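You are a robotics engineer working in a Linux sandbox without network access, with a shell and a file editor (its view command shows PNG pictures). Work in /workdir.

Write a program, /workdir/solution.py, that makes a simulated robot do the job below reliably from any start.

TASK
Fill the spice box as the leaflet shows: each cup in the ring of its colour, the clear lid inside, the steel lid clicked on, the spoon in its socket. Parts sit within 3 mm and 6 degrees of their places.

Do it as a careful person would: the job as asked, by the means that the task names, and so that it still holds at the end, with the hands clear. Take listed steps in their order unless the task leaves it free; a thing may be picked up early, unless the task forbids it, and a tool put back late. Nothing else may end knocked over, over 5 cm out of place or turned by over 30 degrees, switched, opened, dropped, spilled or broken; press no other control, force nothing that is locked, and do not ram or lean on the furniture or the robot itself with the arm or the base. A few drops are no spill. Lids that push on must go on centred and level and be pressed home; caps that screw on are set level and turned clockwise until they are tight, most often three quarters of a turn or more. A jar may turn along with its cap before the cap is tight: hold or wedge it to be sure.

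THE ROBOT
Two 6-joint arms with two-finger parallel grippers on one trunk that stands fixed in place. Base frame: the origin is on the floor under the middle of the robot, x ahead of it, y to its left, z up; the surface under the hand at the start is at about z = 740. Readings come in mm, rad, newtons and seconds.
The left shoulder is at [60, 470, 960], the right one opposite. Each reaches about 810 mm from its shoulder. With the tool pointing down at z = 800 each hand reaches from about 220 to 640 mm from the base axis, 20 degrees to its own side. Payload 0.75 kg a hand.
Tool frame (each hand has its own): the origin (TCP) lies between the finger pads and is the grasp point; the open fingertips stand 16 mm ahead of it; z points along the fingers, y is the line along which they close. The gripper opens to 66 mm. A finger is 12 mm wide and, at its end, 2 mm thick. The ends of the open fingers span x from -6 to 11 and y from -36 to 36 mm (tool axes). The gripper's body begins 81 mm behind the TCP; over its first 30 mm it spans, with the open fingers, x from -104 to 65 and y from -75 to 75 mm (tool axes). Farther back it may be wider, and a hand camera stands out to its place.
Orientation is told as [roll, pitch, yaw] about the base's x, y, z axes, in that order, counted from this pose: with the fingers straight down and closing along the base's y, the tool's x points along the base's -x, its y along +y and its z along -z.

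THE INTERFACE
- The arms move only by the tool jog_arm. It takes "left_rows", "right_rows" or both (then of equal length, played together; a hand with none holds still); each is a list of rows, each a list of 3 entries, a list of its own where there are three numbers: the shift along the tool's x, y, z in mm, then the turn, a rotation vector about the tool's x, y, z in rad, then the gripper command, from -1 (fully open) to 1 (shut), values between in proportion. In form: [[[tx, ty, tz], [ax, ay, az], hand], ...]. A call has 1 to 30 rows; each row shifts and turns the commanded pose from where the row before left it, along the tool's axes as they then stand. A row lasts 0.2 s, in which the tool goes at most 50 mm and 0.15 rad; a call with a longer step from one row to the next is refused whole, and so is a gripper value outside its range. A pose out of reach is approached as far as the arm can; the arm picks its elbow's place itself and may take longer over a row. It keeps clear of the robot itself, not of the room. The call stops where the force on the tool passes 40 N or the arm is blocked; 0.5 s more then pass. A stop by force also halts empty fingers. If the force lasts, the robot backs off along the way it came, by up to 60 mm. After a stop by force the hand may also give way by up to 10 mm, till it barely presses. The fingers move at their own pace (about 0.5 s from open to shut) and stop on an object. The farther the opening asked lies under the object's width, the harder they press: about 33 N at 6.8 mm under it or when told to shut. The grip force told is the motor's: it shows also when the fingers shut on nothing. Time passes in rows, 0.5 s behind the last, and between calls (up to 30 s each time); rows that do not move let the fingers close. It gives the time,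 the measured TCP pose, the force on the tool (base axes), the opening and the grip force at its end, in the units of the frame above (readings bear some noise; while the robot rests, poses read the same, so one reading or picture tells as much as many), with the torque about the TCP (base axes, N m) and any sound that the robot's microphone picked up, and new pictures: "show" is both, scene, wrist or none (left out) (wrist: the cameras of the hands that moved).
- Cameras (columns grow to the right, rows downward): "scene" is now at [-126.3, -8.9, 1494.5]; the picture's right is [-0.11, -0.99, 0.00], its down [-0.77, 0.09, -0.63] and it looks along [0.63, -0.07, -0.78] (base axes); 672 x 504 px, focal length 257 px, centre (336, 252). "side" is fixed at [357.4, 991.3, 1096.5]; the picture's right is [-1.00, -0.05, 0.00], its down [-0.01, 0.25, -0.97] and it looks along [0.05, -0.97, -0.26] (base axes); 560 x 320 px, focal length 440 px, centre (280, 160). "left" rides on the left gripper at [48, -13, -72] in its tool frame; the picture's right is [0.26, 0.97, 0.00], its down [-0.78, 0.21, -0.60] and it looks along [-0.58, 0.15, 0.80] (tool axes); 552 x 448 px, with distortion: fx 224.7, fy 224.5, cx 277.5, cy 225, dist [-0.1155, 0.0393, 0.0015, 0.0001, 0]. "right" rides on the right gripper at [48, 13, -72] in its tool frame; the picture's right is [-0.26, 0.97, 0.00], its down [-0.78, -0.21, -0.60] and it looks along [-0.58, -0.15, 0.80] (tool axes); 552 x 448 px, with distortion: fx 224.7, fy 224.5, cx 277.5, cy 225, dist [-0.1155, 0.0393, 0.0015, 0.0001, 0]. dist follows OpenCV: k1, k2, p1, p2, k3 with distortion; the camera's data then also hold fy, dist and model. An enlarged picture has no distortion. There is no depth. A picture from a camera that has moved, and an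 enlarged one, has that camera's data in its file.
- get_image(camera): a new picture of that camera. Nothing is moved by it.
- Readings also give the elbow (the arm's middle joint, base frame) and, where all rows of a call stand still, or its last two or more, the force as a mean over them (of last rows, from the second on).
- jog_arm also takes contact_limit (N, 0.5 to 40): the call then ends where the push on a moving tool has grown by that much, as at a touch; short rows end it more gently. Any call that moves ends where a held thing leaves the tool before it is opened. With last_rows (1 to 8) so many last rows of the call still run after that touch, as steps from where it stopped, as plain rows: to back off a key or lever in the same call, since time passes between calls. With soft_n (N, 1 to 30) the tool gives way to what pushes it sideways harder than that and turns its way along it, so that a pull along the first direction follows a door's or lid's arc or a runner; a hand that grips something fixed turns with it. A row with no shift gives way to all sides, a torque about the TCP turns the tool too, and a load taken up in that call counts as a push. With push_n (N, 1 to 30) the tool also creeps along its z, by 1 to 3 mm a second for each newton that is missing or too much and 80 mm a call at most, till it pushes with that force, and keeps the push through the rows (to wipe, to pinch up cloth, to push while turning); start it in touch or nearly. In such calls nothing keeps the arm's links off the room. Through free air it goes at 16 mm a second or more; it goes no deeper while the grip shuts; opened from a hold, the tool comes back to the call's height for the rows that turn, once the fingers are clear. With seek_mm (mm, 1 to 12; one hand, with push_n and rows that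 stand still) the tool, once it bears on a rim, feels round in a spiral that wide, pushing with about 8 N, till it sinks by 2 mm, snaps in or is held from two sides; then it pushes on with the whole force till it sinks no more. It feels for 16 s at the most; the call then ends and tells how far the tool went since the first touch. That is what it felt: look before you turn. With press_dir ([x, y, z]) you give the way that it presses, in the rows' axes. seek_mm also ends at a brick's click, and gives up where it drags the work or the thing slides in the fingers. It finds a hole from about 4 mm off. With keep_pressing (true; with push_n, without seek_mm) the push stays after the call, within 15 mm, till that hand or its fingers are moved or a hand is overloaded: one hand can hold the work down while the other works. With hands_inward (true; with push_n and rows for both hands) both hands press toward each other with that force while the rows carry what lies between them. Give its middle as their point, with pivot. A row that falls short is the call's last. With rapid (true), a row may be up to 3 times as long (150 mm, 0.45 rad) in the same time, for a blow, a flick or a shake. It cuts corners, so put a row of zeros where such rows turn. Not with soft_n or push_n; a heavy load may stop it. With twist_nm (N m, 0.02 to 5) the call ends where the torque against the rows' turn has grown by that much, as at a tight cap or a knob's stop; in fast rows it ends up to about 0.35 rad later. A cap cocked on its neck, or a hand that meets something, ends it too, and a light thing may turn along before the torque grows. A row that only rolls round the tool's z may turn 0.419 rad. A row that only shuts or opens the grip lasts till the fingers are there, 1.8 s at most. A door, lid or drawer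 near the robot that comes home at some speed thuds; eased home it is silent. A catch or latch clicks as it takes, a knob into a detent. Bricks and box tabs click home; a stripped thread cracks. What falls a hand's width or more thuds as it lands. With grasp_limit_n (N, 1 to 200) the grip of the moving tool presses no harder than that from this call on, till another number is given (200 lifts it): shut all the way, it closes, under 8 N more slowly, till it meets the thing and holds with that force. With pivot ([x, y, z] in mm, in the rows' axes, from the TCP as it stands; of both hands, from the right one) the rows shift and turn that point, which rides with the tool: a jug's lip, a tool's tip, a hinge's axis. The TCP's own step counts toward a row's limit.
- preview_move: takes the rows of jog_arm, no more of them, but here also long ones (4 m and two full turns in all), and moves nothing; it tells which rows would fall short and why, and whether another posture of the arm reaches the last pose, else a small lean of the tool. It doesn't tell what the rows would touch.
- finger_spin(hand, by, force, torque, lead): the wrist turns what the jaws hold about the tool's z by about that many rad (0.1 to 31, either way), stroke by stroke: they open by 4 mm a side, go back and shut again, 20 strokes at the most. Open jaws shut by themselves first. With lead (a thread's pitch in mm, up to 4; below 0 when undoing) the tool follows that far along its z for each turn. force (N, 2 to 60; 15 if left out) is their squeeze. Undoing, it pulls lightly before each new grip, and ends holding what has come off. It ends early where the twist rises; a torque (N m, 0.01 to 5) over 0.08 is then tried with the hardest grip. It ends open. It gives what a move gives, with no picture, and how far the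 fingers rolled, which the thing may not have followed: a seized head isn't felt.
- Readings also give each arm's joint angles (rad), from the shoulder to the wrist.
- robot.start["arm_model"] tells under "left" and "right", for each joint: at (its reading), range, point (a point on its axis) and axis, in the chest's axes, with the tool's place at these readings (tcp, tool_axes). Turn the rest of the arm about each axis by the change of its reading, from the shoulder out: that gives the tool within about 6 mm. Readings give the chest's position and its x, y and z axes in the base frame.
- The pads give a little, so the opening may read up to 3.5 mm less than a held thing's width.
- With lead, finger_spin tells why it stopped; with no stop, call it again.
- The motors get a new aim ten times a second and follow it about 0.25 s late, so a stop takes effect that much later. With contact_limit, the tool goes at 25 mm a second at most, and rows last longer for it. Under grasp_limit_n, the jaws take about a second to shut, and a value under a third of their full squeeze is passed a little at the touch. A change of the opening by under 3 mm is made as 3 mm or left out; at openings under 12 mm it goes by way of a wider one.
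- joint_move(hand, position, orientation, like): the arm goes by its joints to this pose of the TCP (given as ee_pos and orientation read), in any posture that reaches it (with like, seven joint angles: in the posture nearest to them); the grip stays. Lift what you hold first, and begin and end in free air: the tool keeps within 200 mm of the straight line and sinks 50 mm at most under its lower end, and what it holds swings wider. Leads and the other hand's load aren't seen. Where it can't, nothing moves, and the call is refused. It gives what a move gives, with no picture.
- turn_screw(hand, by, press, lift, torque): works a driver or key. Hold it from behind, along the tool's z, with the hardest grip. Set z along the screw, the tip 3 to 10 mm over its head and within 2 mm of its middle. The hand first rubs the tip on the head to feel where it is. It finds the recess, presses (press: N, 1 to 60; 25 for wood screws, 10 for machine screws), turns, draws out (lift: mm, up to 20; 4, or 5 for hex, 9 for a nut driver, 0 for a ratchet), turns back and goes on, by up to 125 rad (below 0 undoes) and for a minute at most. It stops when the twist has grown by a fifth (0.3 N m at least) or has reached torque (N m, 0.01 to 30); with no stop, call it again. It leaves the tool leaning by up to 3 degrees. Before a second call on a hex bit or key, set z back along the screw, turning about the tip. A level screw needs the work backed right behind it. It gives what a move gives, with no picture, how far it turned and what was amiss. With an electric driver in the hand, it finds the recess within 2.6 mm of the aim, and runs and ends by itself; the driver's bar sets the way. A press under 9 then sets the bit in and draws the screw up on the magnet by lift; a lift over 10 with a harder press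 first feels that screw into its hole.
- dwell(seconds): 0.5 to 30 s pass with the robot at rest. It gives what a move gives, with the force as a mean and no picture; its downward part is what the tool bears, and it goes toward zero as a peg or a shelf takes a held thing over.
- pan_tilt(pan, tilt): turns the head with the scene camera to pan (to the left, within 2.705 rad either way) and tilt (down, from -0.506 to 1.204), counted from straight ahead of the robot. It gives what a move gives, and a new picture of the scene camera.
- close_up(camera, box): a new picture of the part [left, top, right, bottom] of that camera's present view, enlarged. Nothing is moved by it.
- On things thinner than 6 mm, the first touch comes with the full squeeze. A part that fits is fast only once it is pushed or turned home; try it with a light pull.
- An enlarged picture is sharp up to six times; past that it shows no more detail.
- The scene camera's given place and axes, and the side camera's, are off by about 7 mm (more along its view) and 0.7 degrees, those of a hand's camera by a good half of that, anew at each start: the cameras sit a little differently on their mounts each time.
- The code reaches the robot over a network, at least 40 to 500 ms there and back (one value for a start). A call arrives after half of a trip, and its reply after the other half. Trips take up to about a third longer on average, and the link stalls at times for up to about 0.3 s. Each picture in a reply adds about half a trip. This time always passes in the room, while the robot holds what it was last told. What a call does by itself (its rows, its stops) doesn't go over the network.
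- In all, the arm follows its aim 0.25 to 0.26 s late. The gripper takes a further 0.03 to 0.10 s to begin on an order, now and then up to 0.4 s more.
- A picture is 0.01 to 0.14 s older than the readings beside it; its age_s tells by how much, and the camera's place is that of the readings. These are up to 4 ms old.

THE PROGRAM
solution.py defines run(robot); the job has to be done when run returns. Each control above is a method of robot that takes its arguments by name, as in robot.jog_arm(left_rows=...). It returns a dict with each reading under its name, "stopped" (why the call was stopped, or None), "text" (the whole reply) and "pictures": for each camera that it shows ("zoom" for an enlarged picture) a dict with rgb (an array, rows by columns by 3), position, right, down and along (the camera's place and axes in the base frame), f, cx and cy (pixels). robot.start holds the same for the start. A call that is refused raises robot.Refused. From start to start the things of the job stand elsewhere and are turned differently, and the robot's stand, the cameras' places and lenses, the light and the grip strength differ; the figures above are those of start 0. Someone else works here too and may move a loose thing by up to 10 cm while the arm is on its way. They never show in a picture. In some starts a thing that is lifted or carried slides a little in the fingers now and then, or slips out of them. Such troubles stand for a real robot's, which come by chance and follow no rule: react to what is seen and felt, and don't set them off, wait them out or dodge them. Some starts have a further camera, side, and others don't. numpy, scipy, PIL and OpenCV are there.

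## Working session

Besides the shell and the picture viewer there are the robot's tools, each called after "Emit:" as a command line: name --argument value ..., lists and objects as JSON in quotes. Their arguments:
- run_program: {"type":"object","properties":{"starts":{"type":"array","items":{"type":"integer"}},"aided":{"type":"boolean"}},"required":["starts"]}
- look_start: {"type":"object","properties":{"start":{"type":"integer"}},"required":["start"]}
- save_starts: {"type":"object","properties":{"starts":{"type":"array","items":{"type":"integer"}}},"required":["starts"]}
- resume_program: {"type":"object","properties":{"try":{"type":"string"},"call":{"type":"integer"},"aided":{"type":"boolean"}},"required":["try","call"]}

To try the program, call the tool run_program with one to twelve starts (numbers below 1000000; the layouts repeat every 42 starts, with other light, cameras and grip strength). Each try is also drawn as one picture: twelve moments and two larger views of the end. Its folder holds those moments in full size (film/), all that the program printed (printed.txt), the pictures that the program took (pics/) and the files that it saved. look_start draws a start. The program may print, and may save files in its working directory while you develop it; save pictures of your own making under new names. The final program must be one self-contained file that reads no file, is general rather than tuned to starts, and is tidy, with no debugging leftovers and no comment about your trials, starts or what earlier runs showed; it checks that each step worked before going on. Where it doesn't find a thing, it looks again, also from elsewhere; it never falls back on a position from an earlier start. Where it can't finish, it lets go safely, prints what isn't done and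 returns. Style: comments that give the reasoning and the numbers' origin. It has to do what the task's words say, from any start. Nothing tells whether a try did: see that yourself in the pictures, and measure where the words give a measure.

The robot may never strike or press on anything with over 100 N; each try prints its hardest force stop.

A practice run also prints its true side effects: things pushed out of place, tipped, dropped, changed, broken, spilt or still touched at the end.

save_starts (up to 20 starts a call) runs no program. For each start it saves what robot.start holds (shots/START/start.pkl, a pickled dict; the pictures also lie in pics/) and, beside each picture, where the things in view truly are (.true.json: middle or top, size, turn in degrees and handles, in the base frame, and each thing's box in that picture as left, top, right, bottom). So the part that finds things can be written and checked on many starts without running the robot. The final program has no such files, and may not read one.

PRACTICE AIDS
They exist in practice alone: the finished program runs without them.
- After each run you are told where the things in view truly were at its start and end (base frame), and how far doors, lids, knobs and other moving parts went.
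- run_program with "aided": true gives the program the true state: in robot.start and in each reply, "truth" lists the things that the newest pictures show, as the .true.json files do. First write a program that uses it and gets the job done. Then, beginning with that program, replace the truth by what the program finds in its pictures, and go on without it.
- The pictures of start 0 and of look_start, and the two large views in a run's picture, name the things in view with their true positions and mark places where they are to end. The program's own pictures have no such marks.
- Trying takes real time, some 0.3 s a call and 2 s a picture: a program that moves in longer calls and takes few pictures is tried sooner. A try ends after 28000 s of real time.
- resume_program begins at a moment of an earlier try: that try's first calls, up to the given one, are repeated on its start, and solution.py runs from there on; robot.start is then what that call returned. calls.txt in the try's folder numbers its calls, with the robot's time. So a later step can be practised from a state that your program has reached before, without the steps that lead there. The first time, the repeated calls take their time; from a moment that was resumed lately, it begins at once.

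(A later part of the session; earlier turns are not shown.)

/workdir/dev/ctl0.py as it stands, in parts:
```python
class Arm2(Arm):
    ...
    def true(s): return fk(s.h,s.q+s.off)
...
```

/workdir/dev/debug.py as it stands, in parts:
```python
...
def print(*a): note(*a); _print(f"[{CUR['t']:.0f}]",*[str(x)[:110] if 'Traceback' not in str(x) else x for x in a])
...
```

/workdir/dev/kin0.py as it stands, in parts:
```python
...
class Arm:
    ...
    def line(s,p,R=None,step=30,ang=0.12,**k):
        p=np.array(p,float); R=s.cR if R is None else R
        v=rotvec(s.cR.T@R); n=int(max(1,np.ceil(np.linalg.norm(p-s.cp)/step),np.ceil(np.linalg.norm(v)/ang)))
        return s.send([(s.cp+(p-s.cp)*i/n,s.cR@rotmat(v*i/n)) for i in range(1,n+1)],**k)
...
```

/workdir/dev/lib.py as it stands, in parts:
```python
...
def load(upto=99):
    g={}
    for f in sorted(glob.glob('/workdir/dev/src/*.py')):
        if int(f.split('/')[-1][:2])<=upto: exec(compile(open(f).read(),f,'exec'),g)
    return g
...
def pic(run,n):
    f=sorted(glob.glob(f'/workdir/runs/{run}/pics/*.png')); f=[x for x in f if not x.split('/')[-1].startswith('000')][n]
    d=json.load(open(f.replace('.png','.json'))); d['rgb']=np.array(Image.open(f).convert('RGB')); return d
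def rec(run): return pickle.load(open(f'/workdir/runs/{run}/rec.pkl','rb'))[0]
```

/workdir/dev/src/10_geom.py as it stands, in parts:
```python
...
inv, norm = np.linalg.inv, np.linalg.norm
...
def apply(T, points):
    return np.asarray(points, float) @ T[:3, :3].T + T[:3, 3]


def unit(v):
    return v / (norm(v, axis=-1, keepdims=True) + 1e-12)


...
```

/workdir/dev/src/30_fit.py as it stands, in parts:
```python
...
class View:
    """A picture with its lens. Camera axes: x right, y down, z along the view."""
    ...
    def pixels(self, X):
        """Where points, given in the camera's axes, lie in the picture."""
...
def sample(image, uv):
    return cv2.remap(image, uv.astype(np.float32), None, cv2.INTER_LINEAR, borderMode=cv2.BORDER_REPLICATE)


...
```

```bash
cd /workdir/dev && cat debug.py build.sh ed.py lib.py rp.py; ls; ls ../runs | tail -30
```

```text
# ===== development aids =====
import pickle, time, traceback, os
np.set_printoptions(precision=1, suppress=True, linewidth=200)
LOG=open('log.txt','w'); REC=[]; CUR={'t':0,'n':0,'truth':{},'seen':[],'used':None}
NM={'box':'spice box','holder':'cup holder','steel lid':'spice box lid','clear lid':'clear inner lid','spoon':'spice spoon','right board':'spice board','left board':'lid board','mustard':'mustard seed cup','chilli':'chilli powder cup','spoon block':'-'}
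MID={'box':(0,-13,28),'holder':(0,0,10),'steel lid':(0,0,25),'clear lid':(0,0,10.5),'spoon':(0,0,41.5),'right board':(0,0,15),'left board':(0,0,4)}
_print=print
def note(*a):
    LOG.write(f"[{CUR['t']:.0f}] "+' '.join(f'{x:.2f}' if isinstance(x,float) else str(x) for x in a)+'\n'); LOG.flush()
def print(*a): note(*a); _print(f"[{CUR['t']:.0f}]",*[str(x)[:110] if 'Traceback' not in str(x) else x for x in a])
class Spy:
    def __init__(s,r): s.r=r; s.start=r.start; s.Refused=r.Refused
    def __getattr__(s,n):
        f=getattr(s.r,n)
        def g(**k):
            r=f(**k); CUR['calls']=CUR.get('calls',0)+1
            if r.get('pictures') and r.get('truth'): CUR['truth']={t['name']:t for t in r['truth']}; CUR.setdefault('alltruth',{}).update(CUR['truth'])
            return r
        return g
def terr(w,t):
    tr=CUR['truth'].get(NM.get(t.name,t.name+' cup'))
    if not tr: return ''
    T=w.at(t); e=apply(T,MID.get(t.name,(0,0,21.5)))-tr['centre']
    return f"T{np.array(tr['centre']).astype(int)}e{e.round().astype(int)}"+(f"y{wrap(yaw_of(T)-(tr['yaw']+90)*DEG)/DEG:.0f}@{tr['yaw']+90:.0f}" if t.turns else '')+(f"t{tilt_of(T)/DEG:.0f}/{tr['tilt']}" if tr['tilt']>2 or tilt_of(T)>.05 else '')
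_take=Arm.take
def take(self,reply):
    _take(self,reply); CUR['t']=reply['t']
    REC.append(('read',reply['t'],self.name,self.read,getattr(self,'aim',None),self.opening,reply[self.name+'_ft_force']))
    for l in reply['text'].split('\n'):
        if 'heard' in l.lower(): note('SOUND',l)
    if reply['stopped']: note('STOP',self.name,reply['stopped'][:90],self.read[:3,3],'call',CUR.get('calls'))
Arm.take=take
_pic=World.picture
def picture(self,arm=None,box=None):
    flush(self); v=_pic(self,arm,box); CUR['n']+=1; v.n=CUR['n']; v.marks=[]; v.words=[]; CUR.setdefault('views',[]).append(v); return v
World.picture=picture
def flush(w,all=False):
    keep=[]
    for v in CUR.get('views',[]):
        if v.arm is None and not all: keep.append(v); continue
        im=(v.rgb[...,::-1]**0.75*255).astype(np.uint8)
        for uv,ok in v.marks:
            for u in np.round(uv).astype(int): im[np.clip(u[1],0,im.shape[0]-1),np.clip(u[0],0,im.shape[1]-1)]=(0,255,0) if ok else (0,0,255)
        cv2.putText(im,f"{v.n} "+' '.join(v.words)[:70],(2,12),0,0.42,(0,255,255),1)
        cv2.imwrite(f'v{v.n:03d}.jpg',im,[1,88])
    CUR['views']=keep
_match=World.match
def match(self,view,thing,place,e,p):
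    r=_match(self,view,thing,place,e,p); CUR['seen'].append(r); return r
World.match=match
_ti=World.take_in
def take_in(self,view,thing,seen): CUR['used']=seen; _ti(self,view,thing,seen)
World.take_in=take_in
_obs=World.observe
def observe(self,view,thing,slack=None,news_only=False):
    CUR['seen']=[]; CUR['used']=None; exp,pri=self.belief.predict(*self.model(view,thing)); place=self.at(thing)
    r=_obs(self,view,thing,slack,news_only); S=[s for s in CUR['seen'] if s]
    if not S:
        if view.arm: note(f"v{view.n}",view.arm.name[0],thing.name,'unseen')
        return r
    s=CUR['used'] or S[0]
    P=self.visible(view,thing,s.pose,place@inv(s.pose))[0]; view.marks.append((view.pixels(apply(s.pose,P)),r)); view.words.append(f'{thing.name[:5]}{s.share*100:.0f}')
    d=between(exp,s.pose); d=np.r_[place[:3,:3]@d[:3],place[:3,:3]@d[3:]/DEG]
    if view.arm or not r or s is not S[0]: note(f"v{view.n}",view.arm.name[0] if view.arm else 's',thing.name,'HELD' if isinstance(thing.parent,Arm) else '',r,'/'.join(f'{x.share:.2f}' for x in S),'MOVED' if s is not S[0] else '',len(P),d,terr(self,thing))
    if r: REC.append(('see',CUR['t'],view.n,view.arm and view.arm.name,view.arm and view.arm.q.copy(),view.told,thing.name,getattr(thing.parent,'name',None),view.arm and view.arm.held and view.arm.held.name,tuple(s),self.at(thing)))
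    return r
World.observe=observe
_trial=Survey.trial
def trial(self,thing,T,loose):
    f=_trial(self,thing,T,loose)
    if f and CUR.get('old'): X=self.world.camera(f.view)@f.seen.pose; note('  find',thing.name,'loose' if loose else '',float(f.merit),float(f.seen.share),apply(X,thing.middle),tilt_of(X)/DEG)
    return f
Survey.trial=trial
def wrapj(name):
    f=getattr(Job,name)
    def g(self,*a,**k):
        if name!='calibrate' or not a[0].calibrated: note('>',name,*[x.name for x in a if hasattr(x,'name')],'call',CUR.get('calls'))
        REC.append(('step',CUR['t'],name,[x.name for x in a if hasattr(x,'name')])); return f(self,*a,**k)
    setattr(Job,name,g)
for n in('calibrate','pick','set_down','insert','slide_box','recover'): wrapj(n)
_ov=Job.overview
def ov(self):
    _ov(self); w=self.world; flush(w,True); CUR['truth']=CUR.get('alltruth',{})
    now={t.name:w.at(t)[:3,3] if t.known else None for t in w.things}; old=CUR.get('old',{}); CUR['old']=now
    note('survey',*[f"{t.name}:{'?' if now[t.name] is None else np.round(now[t.name]).astype(int)}"+(f'y{yaw_of(w.at(t))/DEG:.0f}' if t.turns and t.known else '')+(f't{tilt_of(w.at(t))/DEG:.0f}' if t.known and tilt_of(w.at(t))>.05 else '')+(terr(w,t) if old and t.name in w.belief.value else '') for t in w.things if now[t.name] is None or old.get(t.name) is None or norm(now[t.name]-old[t.name])>6])
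Job.overview=ov
def verdict(job):
    job.robot.get_image(camera='scene'); T=CUR['truth']
    if 'spice box' not in T: return
    b=T['spice box']; B=upright(b['centre'],(b['yaw']+90)*DEG)@pose((0,13,-28)); out=[]
    for t,s in job.seats.items():
        tr=T.get(NM.get(t.name,t.name+' cup')) or CUR['alltruth'][NM.get(t.name,t.name+' cup')]
        want=B@(job.seats[job.world.holder].pose if s.parent is job.world.holder else pose())@s.pose; e=tr['centre']-apply(want,MID.get(t.name,(0,0,21.5)))
        y=wrap((tr['yaw']-b['yaw'])*DEG)/DEG if t.turns else 0
        if NM.get(t.name,t.name+' cup') in T or t.parent is not s.parent: out.append(f"{t.name[:4]}{norm(e):.0f}"+(f'y{y:.0f}' if t.turns else '')+(f"t{tr['tilt']}" if tr['tilt']>1 else ''))
    print('END',' '.join(out))
_run=run
def run(robot):
    _init=Job.__init__
    def init(self,r): _init(self,r); CUR['job']=self
    Job.__init__=init; t0=time.time()
    try: _run(Spy(robot))
    except Exception: print(traceback.format_exc()[-700:])
    w=CUR['job'].world; flush(w,True); verdict(CUR['job'])
    for s,a in w.arms.items(): note(s,'offsets',w.belief.value[s]/DEG,'mount',between(a.told_mount,w.belief.value[a.mount])[:3])
    pickle.dump((REC,w.belief.value,{s:a.told_mount for s,a in w.arms.items()}),open('rec.pkl','wb')); note('real s',time.time()-t0)
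cd /workdir/dev
if [ "$1" = clean ]; then cat src/*.py | grep -v '^ *note(' > ../solution.py; else cat src/*.py debug.py $1 > ../solution.py; fi
python3 -m py_compile ../solution.py; rm -rf ../__pycache__
class F:
    def __init__(s,n): s.p='/workdir/dev/src/'+n+'.py' if n[0].isdigit() else '/workdir/dev/'+n; s.s=open(s.p).read()
    def rep(s,a,b,n=1):
        assert a in s.s, a
        assert n==0 or s.s.count(a)==n, (s.s.count(a),a)
        s.s=s.s.replace(a,b); open(s.p,'w').write(s.s); return s
    def between(s,a,b,new):
        i=s.s.index(a); j=s.s.index(b,i); s.s=s.s[:i]+new+s.s[j:]; open(s.p,'w').write(s.s); return s
import glob,pickle,sys,time
def load(upto=99):
    g={}
    for f in sorted(glob.glob('/workdir/dev/src/*.py')):
        if int(f.split('/')[-1][:2])<=upto: exec(compile(open(f).read(),f,'exec'),g)
    return g
import json,numpy as np
from PIL import Image
def pic(run,n):
    f=sorted(glob.glob(f'/workdir/runs/{run}/pics/*.png')); f=[x for x in f if not x.split('/')[-1].startswith('000')][n]
    d=json.load(open(f.replace('.png','.json'))); d['rgb']=np.array(Image.open(f).convert('RGB')); return d
def rec(run): return pickle.load(open(f'/workdir/runs/{run}/rec.pkl','rb'))[0]
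# rebuild a world from a run's final belief
from lib import *
G=load(99); G['note']=lambda *a:None; globals().update(G)
np.set_printoptions(precision=1,suppress=True,linewidth=180)
def world(run):
    R,val,mounts=pickle.load(open(f'../runs/{run}/rec.pkl','rb'))
    class Rb: start=pickle.load(open(f"../shots/{int(run.split('start')[1])%42}/start.pkl",'rb'))
    j=Job(Rb); w=j.world
    for k,v in val.items(): w.belief.put(k,v,np.ones(6)*1e-3)
    for s,a in w.arms.items(): a.told_mount=mounts[s]
    for t in w.things: t.known=t.name in val
    return j,w,R
def view(w,run,n,arm=None,opening=66):
    v=View(pic(run,n),arm)
    if arm: arm.q=joints(arm.name,v.told@inv(arm.told_mount)); arm.opening=opening
    return v
a.txt
a1.pkl
a1.py
a2.py
a3.py
a4.py
a5.py
a6.py
a7.py
b.txt
base0.py
batch.py
build.sh
cl.py
ctl0.py
debug.py
e1.py
e2.py
e3.py
e4.py
ed.py
f15.png
f6.png
good016.py
kin0.py
lay.py
lib.py
m.png
mont.py
rp.py
scn.py
sh1.py
sh2.py
sh3.py
sh4.py
sh5.py
sl.py
src
t_fall.py
t_head.py
t_head2.py
t_home.py
t_plan.py
t_scan.py
t_sp1.py
t_sp2.py
t_surv.py
t_tint.py
vis0.py
x_spoon.py
013_start13
013_start16
013_start2
013_start3
013_start4
014_start0
014_start13
014_start16
014_start4
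015_start0
015_start12
015_start13
015_start16
015_start2
015_start4
015_start5
015_start9
016_start42
016_start45
016_start46
016_start47
016_start50
016_start51
016_start52
016_start53
016_start56
016_start59
016_start60
016_start61
017_start52
```

```bash
cd /workdir/runs && ls 016_start52 | head -30; grep -n -E "holder|mouth|down|Trouble|STOP" 016_start52/log.txt | head -40; cat 016_start52/calls.txt | sed -n 1,5p
```

```text
calls.txt
film
film.png
log.txt
pics
printed.txt
rec.pkl
solution.py
v001.jpg
v002.jpg
v003.jpg
v004.jpg
v005.jpg
v006.jpg
v007.jpg
v008.jpg
v009.jpg
v010.jpg
v011.jpg
v012.jpg
v013.jpg
v014.jpg
v015.jpg
v016.jpg
v017.jpg
v018.jpg
v019.jpg
v020.jpg
v021.jpg
v022.jpg
1:[4] survey right board:[ 438 -270  740]y3 left board:[445 318 740]y-1 box:[486  40 740]y-2 holder:[ 536 -343  751]y173 steel lid:[517 377 749] clear lid:[368 254 749] spoon block:[ 298 -151  749]y2 salt:[ 387 -227  749] fennel:[ 380 -305  749] mustard:[ 424 -152  749] chilli:[ 579 -196  749] turmeric:[ 303 -381  749] rock salt:[ 338 -164  749] cumin:[305 -51 740] spoon:[ 298 -151  749]y2
4:[38] v5 r holder  True 0.79  277 [-10.   -1.8  -7.5   2.3  -0.1  -5.3] T[ 538 -340  759]e[-7 -4  2]y-1@174
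10:[42] v6 r holder  True 0.89  56 [ 0.2  0.2 -0.2 -0.1  0.  -0.1] T[ 538 -340  759]e[-1 -5  1]y-0@174
14:[47] v7 r holder  True 0.82  451 [-0.8 -1.7 -0.7  0.1 -0.  -0. ] T[ 538 -340  759]e[-1 -4  0]y-0@174
26:[69] plan holder 8.62 right 0.00
28:[79] > pick holder call 30
29:[87] v14 r holder  True 0.75/0.75  652 [-0.5 -2.1 -0.9  0.   0.1  0.1] T[ 538 -340  759]e[-1 -3  0]y-0@174
30:[89] v15 r holder  True 0.69/0.69  695 [-0.1 -0.3  0.3  0.2  0.  -0. ] T[ 538 -340  759]e[-1 -3  0]y-0@174
31:[95] v16 r holder HELD True 0.72/0.72  378 [ 0.1 -0.4 -0.6  1.2  0.8  1.9] T[ 538 -342  782]e[-2 -3 -1]y-1@176
33:[104] v17 r holder HELD True 0.71/0.71  379 [ 0.  -0.1 -0.2 -0.2 -0.1 -0.1] T[427   9 846]e[-2  0  0]y-0@-3
35:[114] mouth [0. 0. 0.] [0.9 0.4 4.8]
36:[117] down [1.  2.3 6.5] [4.3, 5.6, 10.0]
37:[119] v20 r holder HELD True 0.52/0.72 MOVED 365 [ 1.7  1.2  3.9  4.6 -5.4 -0.2] T[424  10 854]e[-2  0  1]y-0@-3t7/6
39:[133] mouth [0. 0. 0.] [-4.7 -6.4  3.6]
40:[136] down [-4.1 -5.2  1.3] [-5.2, -8.5, 4.1]
41:[138] v23 r holder  False 0.16/0.25  534 [ 0.5 -0.4  1.5 -0.   0.1  0. ] T[419   4 790]e[  6   7 -35]y-5@2t0/17
43:[146] v25 s holder  False 0.35/0.43  547 [-0.5  1.3 -0.4  0.1  0.2 -0.1] T[426  10 786]e[ -7  -9 -31]y-3@1t1/16
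44:[146]   find holder  0.60 0.85 [425.7   9.7 787.9] 15.47
45:[146] review holder True [ 8.4 10.3 33.6]
47:[146] survey box:[419   1 740]y-2T[417 -11 768]e[ 2 -1  0]y0@-2 holder:[428  11 778]y-0t15T[426  10 786]e[0 0 2]y-1@1t15/16 mustard:[ 491 -213  749]T[ 491 -211  770]e[ 0 -2  0]
48:[146] plan holder 11.57 left 10.00
53:[160] v28 l holder  True 0.71  63 [ 0.7  0.7 -2.1 -0.3 -0.1 -0.1] T[426  10 786]e[ 2 -1  0]y-1@1t15/16
55:[164] v29 l holder  True 0.68  227 [-1.1 -2.3  1.4 -0.1  0.  -0. ] T[426  10 786]e[ 4 -3  0]y-2@1t15/16
63:[170] v30 l holder unseen
66:[178] > pick holder call 87
67:[180] v32 l holder  True 0.69/0.69  654 [ 0.9 -0.6  1.1  0.1 -0.  -0. ] T[426  10 786]e[ 4 -3  0]y-1@1t15/16
68:[182] v33 l holder  True 0.64/0.64  694 [ 0.4 -0.1  0.5  0.2 -0.1  0. ] T[426  10 786]e[ 4 -3  0]y-1@1t15/16
69:[188] v34 l holder HELD True 0.65/0.65  444 [ 0.5  0.7 -1.   1.4 -0.2 -1.8] T[423   9 807]e[ 4 -3  0]y-2@-1t16/16
71:[191] v35 l holder HELD True 0.62/0.62  447 [-0.  -0.1 -0.2 -0.1 -0.   0.2] T[416   3 847]e[ 4 -3  0]y-1@-1
73:[196] mouth [0. 0. 0.] [-0.6 -0.1  4.5]
74:[199] down [0.6 0.4 5.9] [-4.0, 5.4, 14.3]
75:[201] v38 l holder HELD True 0.45/0.69 MOVED 440 [ 0.2 -2.   3.2 -8.2 -0.6  0.3] T[416  -1 856]e[ 4 -4  0]y-0@-2t9/9
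77:[208] mouth [0. 0. 0.] [0.  0.2 4.5]
78:[212] down [ 0.8 -0.1  5.7] [1.7, -1.2, 12.1]
79:[213] mouth [1.8 0.  0. ] [0.  0.6 4.7]
80:[216] down [ 1.5 -0.3  5.4] [-10.2, 14.3, 11.6]
81:[222] mouth [0.9 1.6 0. ] [ 1.8 -1.5  7.1]
82:[224] down [1.2 0.9 1.2] [0.2, 1.3, 9.6]
83:[228] v41 l holder  True 0.69/0.70  592 [-0.9 -0.4  0.3  0.   0.3 -0.1] T[416   1 755]e[ 4 -3  0]y-0@-2
84:[228] seated holder [-0.5 -0.3  0.1] [ 0.   0.2 -0.1]
1 1.6 s joint_move
2 3.7 s joint_move
3 4.9 s pan_tilt
4 5.1 s close_up
5 5.3 s close_up
```

View /workdir/runs/016_start52/v015.jpg

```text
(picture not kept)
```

```bash
cd /workdir/dev && cat > n1.py <<'E'
from rp import *
import os
out=[]
for run in ['016_start52','016_start42','016_start45','016_start46','016_start47','016_start50','016_start51','016_start53','016_start56','016_start59','016_start60','016_start61']:
    R=rec(run)
    for r in R:
        if r[0]=='see' and r[6]=='holder' and r[3]:
            C=r[9][0]; n=r[2]
            p=apply(C,(80,0,20))
            if p[2]<0: continue
            d=norm(p); v=None
            eye=inv(C)[:3,3]
            elev=np.degrees(np.arcsin(unit(eye-[80,0,20])[2]))
            if d<125 and elev>35 and abs(p[0]/p[2])<0.9 and abs(p[1]/p[2])<0.8: out.append((d,elev,run,n,C))
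out.sort(key=lambda o:o[0]); ims=[]
for d,elev,run,n,C in out[:12]:
    v=View(pic(run,n)); print(run,n,d,elev,v.rgb.shape)
    xs=np.arange(65,95,0.1); ys=np.arange(-15,15,0.1)
    g=np.stack(np.meshgrid(xs,ys,[20.]),-1)[:,:,0]
    im=(sample(v.rgb,v.pixels(apply(C,g)))[...,::-1]**0.75*255).astype(np.uint8).copy()
    for x in range(70,95,5): cv2.line(im,((x-65)*10,0),((x-65)*10,12),(0,0,255)); cv2.line(im,((x-65)*10,145),((x-65)*10,155),(0,0,255))
    for y in range(-10,15,5): cv2.line(im,(0,(y+15)*10),(12,(y+15)*10),(0,0,255)); cv2.line(im,(145,(y+15)*10),(155,(y+15)*10),(0,0,255))
    ims.append(im)
ims=ims[:8]
cv2.imwrite('m.png',np.vstack([np.hstack(ims[:4]),np.hstack(ims[4:8])]))
E
rm -f m.png; python3 n1.py
```

```text
Traceback (most recent call last):
  File "/workdir/dev/n1.py", line 25, in <module>
    cv2.imwrite('m.png',np.vstack([np.hstack(ims[:4]),np.hstack(ims[4:8])]))
                                   ~~~~~~~~~^^^^^^^^^
ValueError: need at least one array to concatenate
```

View /workdir/dev/m.png

```text
The path /workdir/dev/m.png does not exist. Please provide a valid path.
```

```bash
cd /workdir/dev && sed -i 's/if d<125 and elev>35 and abs(p\[0\]\/p\[2\])<0.9 and abs(p\[1\]\/p\[2\])<0.8/if d<160 and elev>30 and abs(p[0]\/p[2])<1.1 and abs(p[1]\/p[2])<0.9 and r[7] is None/' n1.py && sed -i 's/^ims=ims\[:8\]/ims=(ims*8)[:8]/' n1.py && python3 n1.py
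```

```text
016_start47 26 139.86000049090507 37.254020131125536 (448, 552, 3)
016_start59 40 142.005401172611 38.57095634618332 (448, 552, 3)
016_start52 33 145.3127305972381 37.15809770764465 (448, 552, 3)
016_start52 15 147.76568319860323 40.73624831948062 (448, 552, 3)
016_start50 36 149.14124486618795 43.14033120331927 (448, 552, 3)
016_start45 15 150.81439153214555 38.959238768682695 (448, 552, 3)
016_start51 26 151.5706589111684 38.5261245002335 (448, 552, 3)
016_start56 15 154.654106637555 39.361610067295345 (448, 552, 3)
016_start61 15 157.80631784269147 36.348265294483916 (448, 552, 3)
016_start47 25 159.96243348573984 44.307292420691745 (448, 552, 3)
```

View /workdir/dev/m.png

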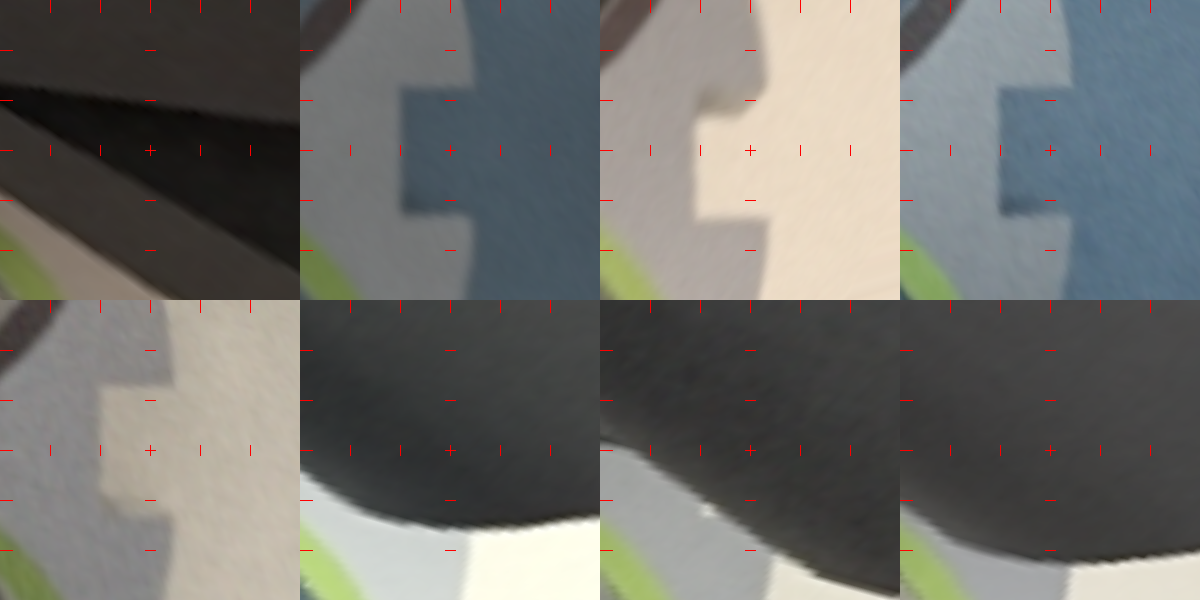

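```bash
cd /workdir/runs && for s in 42 45 46 47 50 51 52 53 56 59 60 61; do echo "== $s"; grep -E "> insert|mouth|down" 016_start$s/log.txt | sed -E 's/^\[[0-9]+\] //; s/call.*//; s/mouth \[[^]]*\]/m/; s/down (\[[^]]*\]).*/d\1/; s/> insert /\n/' | tr '\n' ' ' | sed -E 's/ +/ /g; s/(right|left) /\n\1 /g' | head -4 | cut -c1-200; echo; done
```

```text
== 42
 
right m [0.7 1.5 4.5] d[1.5 2.1 5.5] m [-3.9 -6.1 1.4] d[-1.2 -1.1 -0.2] 
right m [-2.2 -1.5 2. ] d[ 0.5 1. -0.4] 
right m [-0.4 0.2 4.6] d[ 0.9 0.2 -0.4] 

== 45
 
right m [0.1 0.3 3.9] d[0.3 0.5 0.5] 
right m [0.6 0. 3.4] d[-0.1 -0.4 -0.3] 
right m [0.3 0. 5. ] d[ 0.8 0.3 -0.7] 

== 46
> set_down 
left 
right m [ 0.2 -0.8 2.5] d[1.4 1. 0.9] 
right m [0.6 0.5 5.6] d[ 0.2 -0.4 -0.3] 

== 47
> set_down 
left 
right m [-0.4 -0. 2.3] d[1. 1.3 4.9] m [-0.7 0.2 4.1] d[ 0.1 -0.1 -0.2] 
right m [ 0.5 -0.5 2.7] d[ 0.7 -0.2 0.1] 

== 50
> set_down 
right 
right m [0.8 0.1 3.2] d[0.6 1.3 4.9] m [ -8.2 -11.2 2.7] d[-4.1 -5. 6.6] m [ -8.4 -10.3 3.5] d[-5.6 -8.1 0.9] 
left m [0.7 0.1 4. ] d[ 1.7 -0. 7.2] m [ 0.2 -0.5 2.7] d[ 2. -0.6 6.8] m [-0. 0.7 3.4] d[ 1.5 -0.5 5.2] m [-0.6 0.3 4.1] d[ 1.9 -0.6 5.7] m [0.1 0.5 3.8] d[ 0.6 -0.2 2.9] m [ 0.1 -0.1 4.4] d[-0. -0.5 

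== 51
> set_down 
left 
right m [-1.3 -1.1 4.5] d[-0.1 -1.6 -0.9] 
right m [-0.9 1.6 4.8] d[0.8 2.3 0.1] 

== 52
 
right m [0.9 0.4 4.8] d[1. 2.3 6.5] m [-4.7 -6.4 3.6] d[-4.1 -5.2 1.3] 
left m [-0.6 -0.1 4.5] d[0.6 0.4 5.9] m [0. 0.2 4.5] d[ 0.8 -0.1 5.7] m [0. 0.6 4.7] d[ 1.5 -0.3 5.4] m [ 1.8 -1.5 7.1] d[1.2 0.9 1.2] 
right m [-0.5 -2.2 3.1] d[1. 0.7 0.4] 

== 53
 
right m [ 0.2 -0.3 1.7] d[ 0.8 -0.6 0.4] 
right m [-0.4 0.6 4.4] d[-0. 0.9 -0.1] 
right m [-0.4 -0.7 4.1] d[ 0.6 -0.1 -0.8] 

== 56
 
right m [-0.5 -0.8 3.3] d[1.7 0.1 2. ] 
right m [0.7 0.2 4.2] d[-0.1 -0. -0.2] 
right m [-1.1 0.2 3.9] d[1.4 0.5 0.2] 

== 59
> set_down 
left 
right m [ 0.1 -0.7 2. ] d[ 0.6 2.8 10. ] m [ -9.7 -17.2 5.4] > set_down 
right 

== 60
> set_down 
left 
right m [-0.3 -0.4 3.8] d[ 0.7 -0.7 0.5] 
right m [ 0.1 -0.6 3.4] d[0.2 0. 0.1] 

== 61
 
right m [ 0. -0.5 3.8] d[ 0.2 -1.1 -0.7] 
right m [1.5 0.5 3.9] d[0.8 0.5 0.1] 
right m [-0.2 -0.5 3. ] d[ 1.3 -1. -0.4] 
```

View /workdir/start0/pics/000_scene.png

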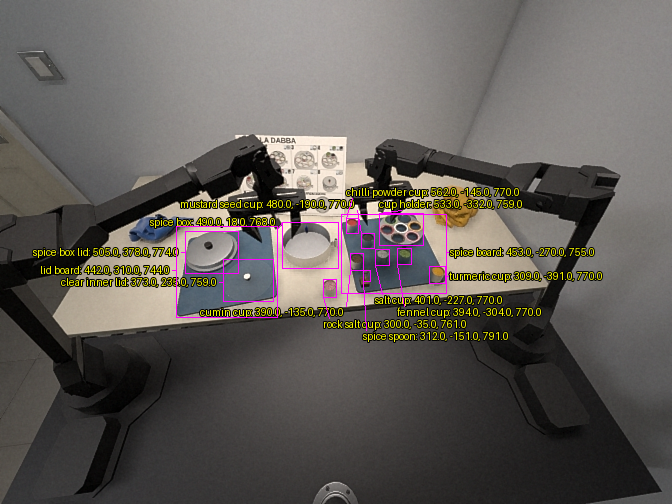

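```bash
cd /workdir; ls start0/pics; python3 -c "
import json
for t in json.load(open('shots/0/pics/000_scene.true.json')): print(t)
" | cut -c1-260; grep -h END runs/016_*/log.txt
```

```text
000_left.json
000_left.png
000_right.json
000_right.png
000_scene.json
000_scene.png
000_side.json
000_side.png
time_s
things
[594] END hold1y-1 salt1 fenn1 must1 chil2 turm2 rock1 cumi2 clea1 stee0 spoo2y0t3
[505] END hold1y0 salt0 fenn1 must2 chil1 turm1 rock0 cumi0 clea0 stee0 spoo1y1
[588] END hold1y0 salt2 fenn1 must1 chil1 turm1 rock1 cumi2 clea1 stee0 spoo1y0
[629] END hold1y0 salt1 fenn0 must2 chil1 turm2 rock1 cumi2 clea2 stee0 spoo1y0t2
[737] END hold2y1 salt2 fenn1 must2 chil1 turm4 rock3 cumi2 clea0 stee0 spoo1y0
[570] END hold2y1 salt2 fenn2 must2 chil2 turm3 rock2 cumi2 clea0 stee0 spoo1y0
[655] END hold1y0 salt0 fenn2 must1 chil1 turm1 rock2 cumi2 clea1 stee1 spoo1y0
[598] END hold1y0 salt2 fenn2 must2 chil1 turm3 rock2 cumi2 clea1 stee1 spoo2y0
[538] END hold1y-1 salt1 fenn2 must1 chil1 turm2 rock2 cumi1 clea1 stee0 spoo1y0t2
[910] END hold1y0 salt2 fenn1 must2 chil1 turm2 rock2 cumi3 clea1 stee1 spoo1y-1
[560] END hold1y-1 salt1 fenn2 must1 chil2 turm1 rock1 cumi3 clea2 stee0 spoo2y-1t4
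[489] END hold1y1 salt1 fenn1 must1 chil1 turm2 rock1 cumi1 clea1 stee0 spoo1y0
```

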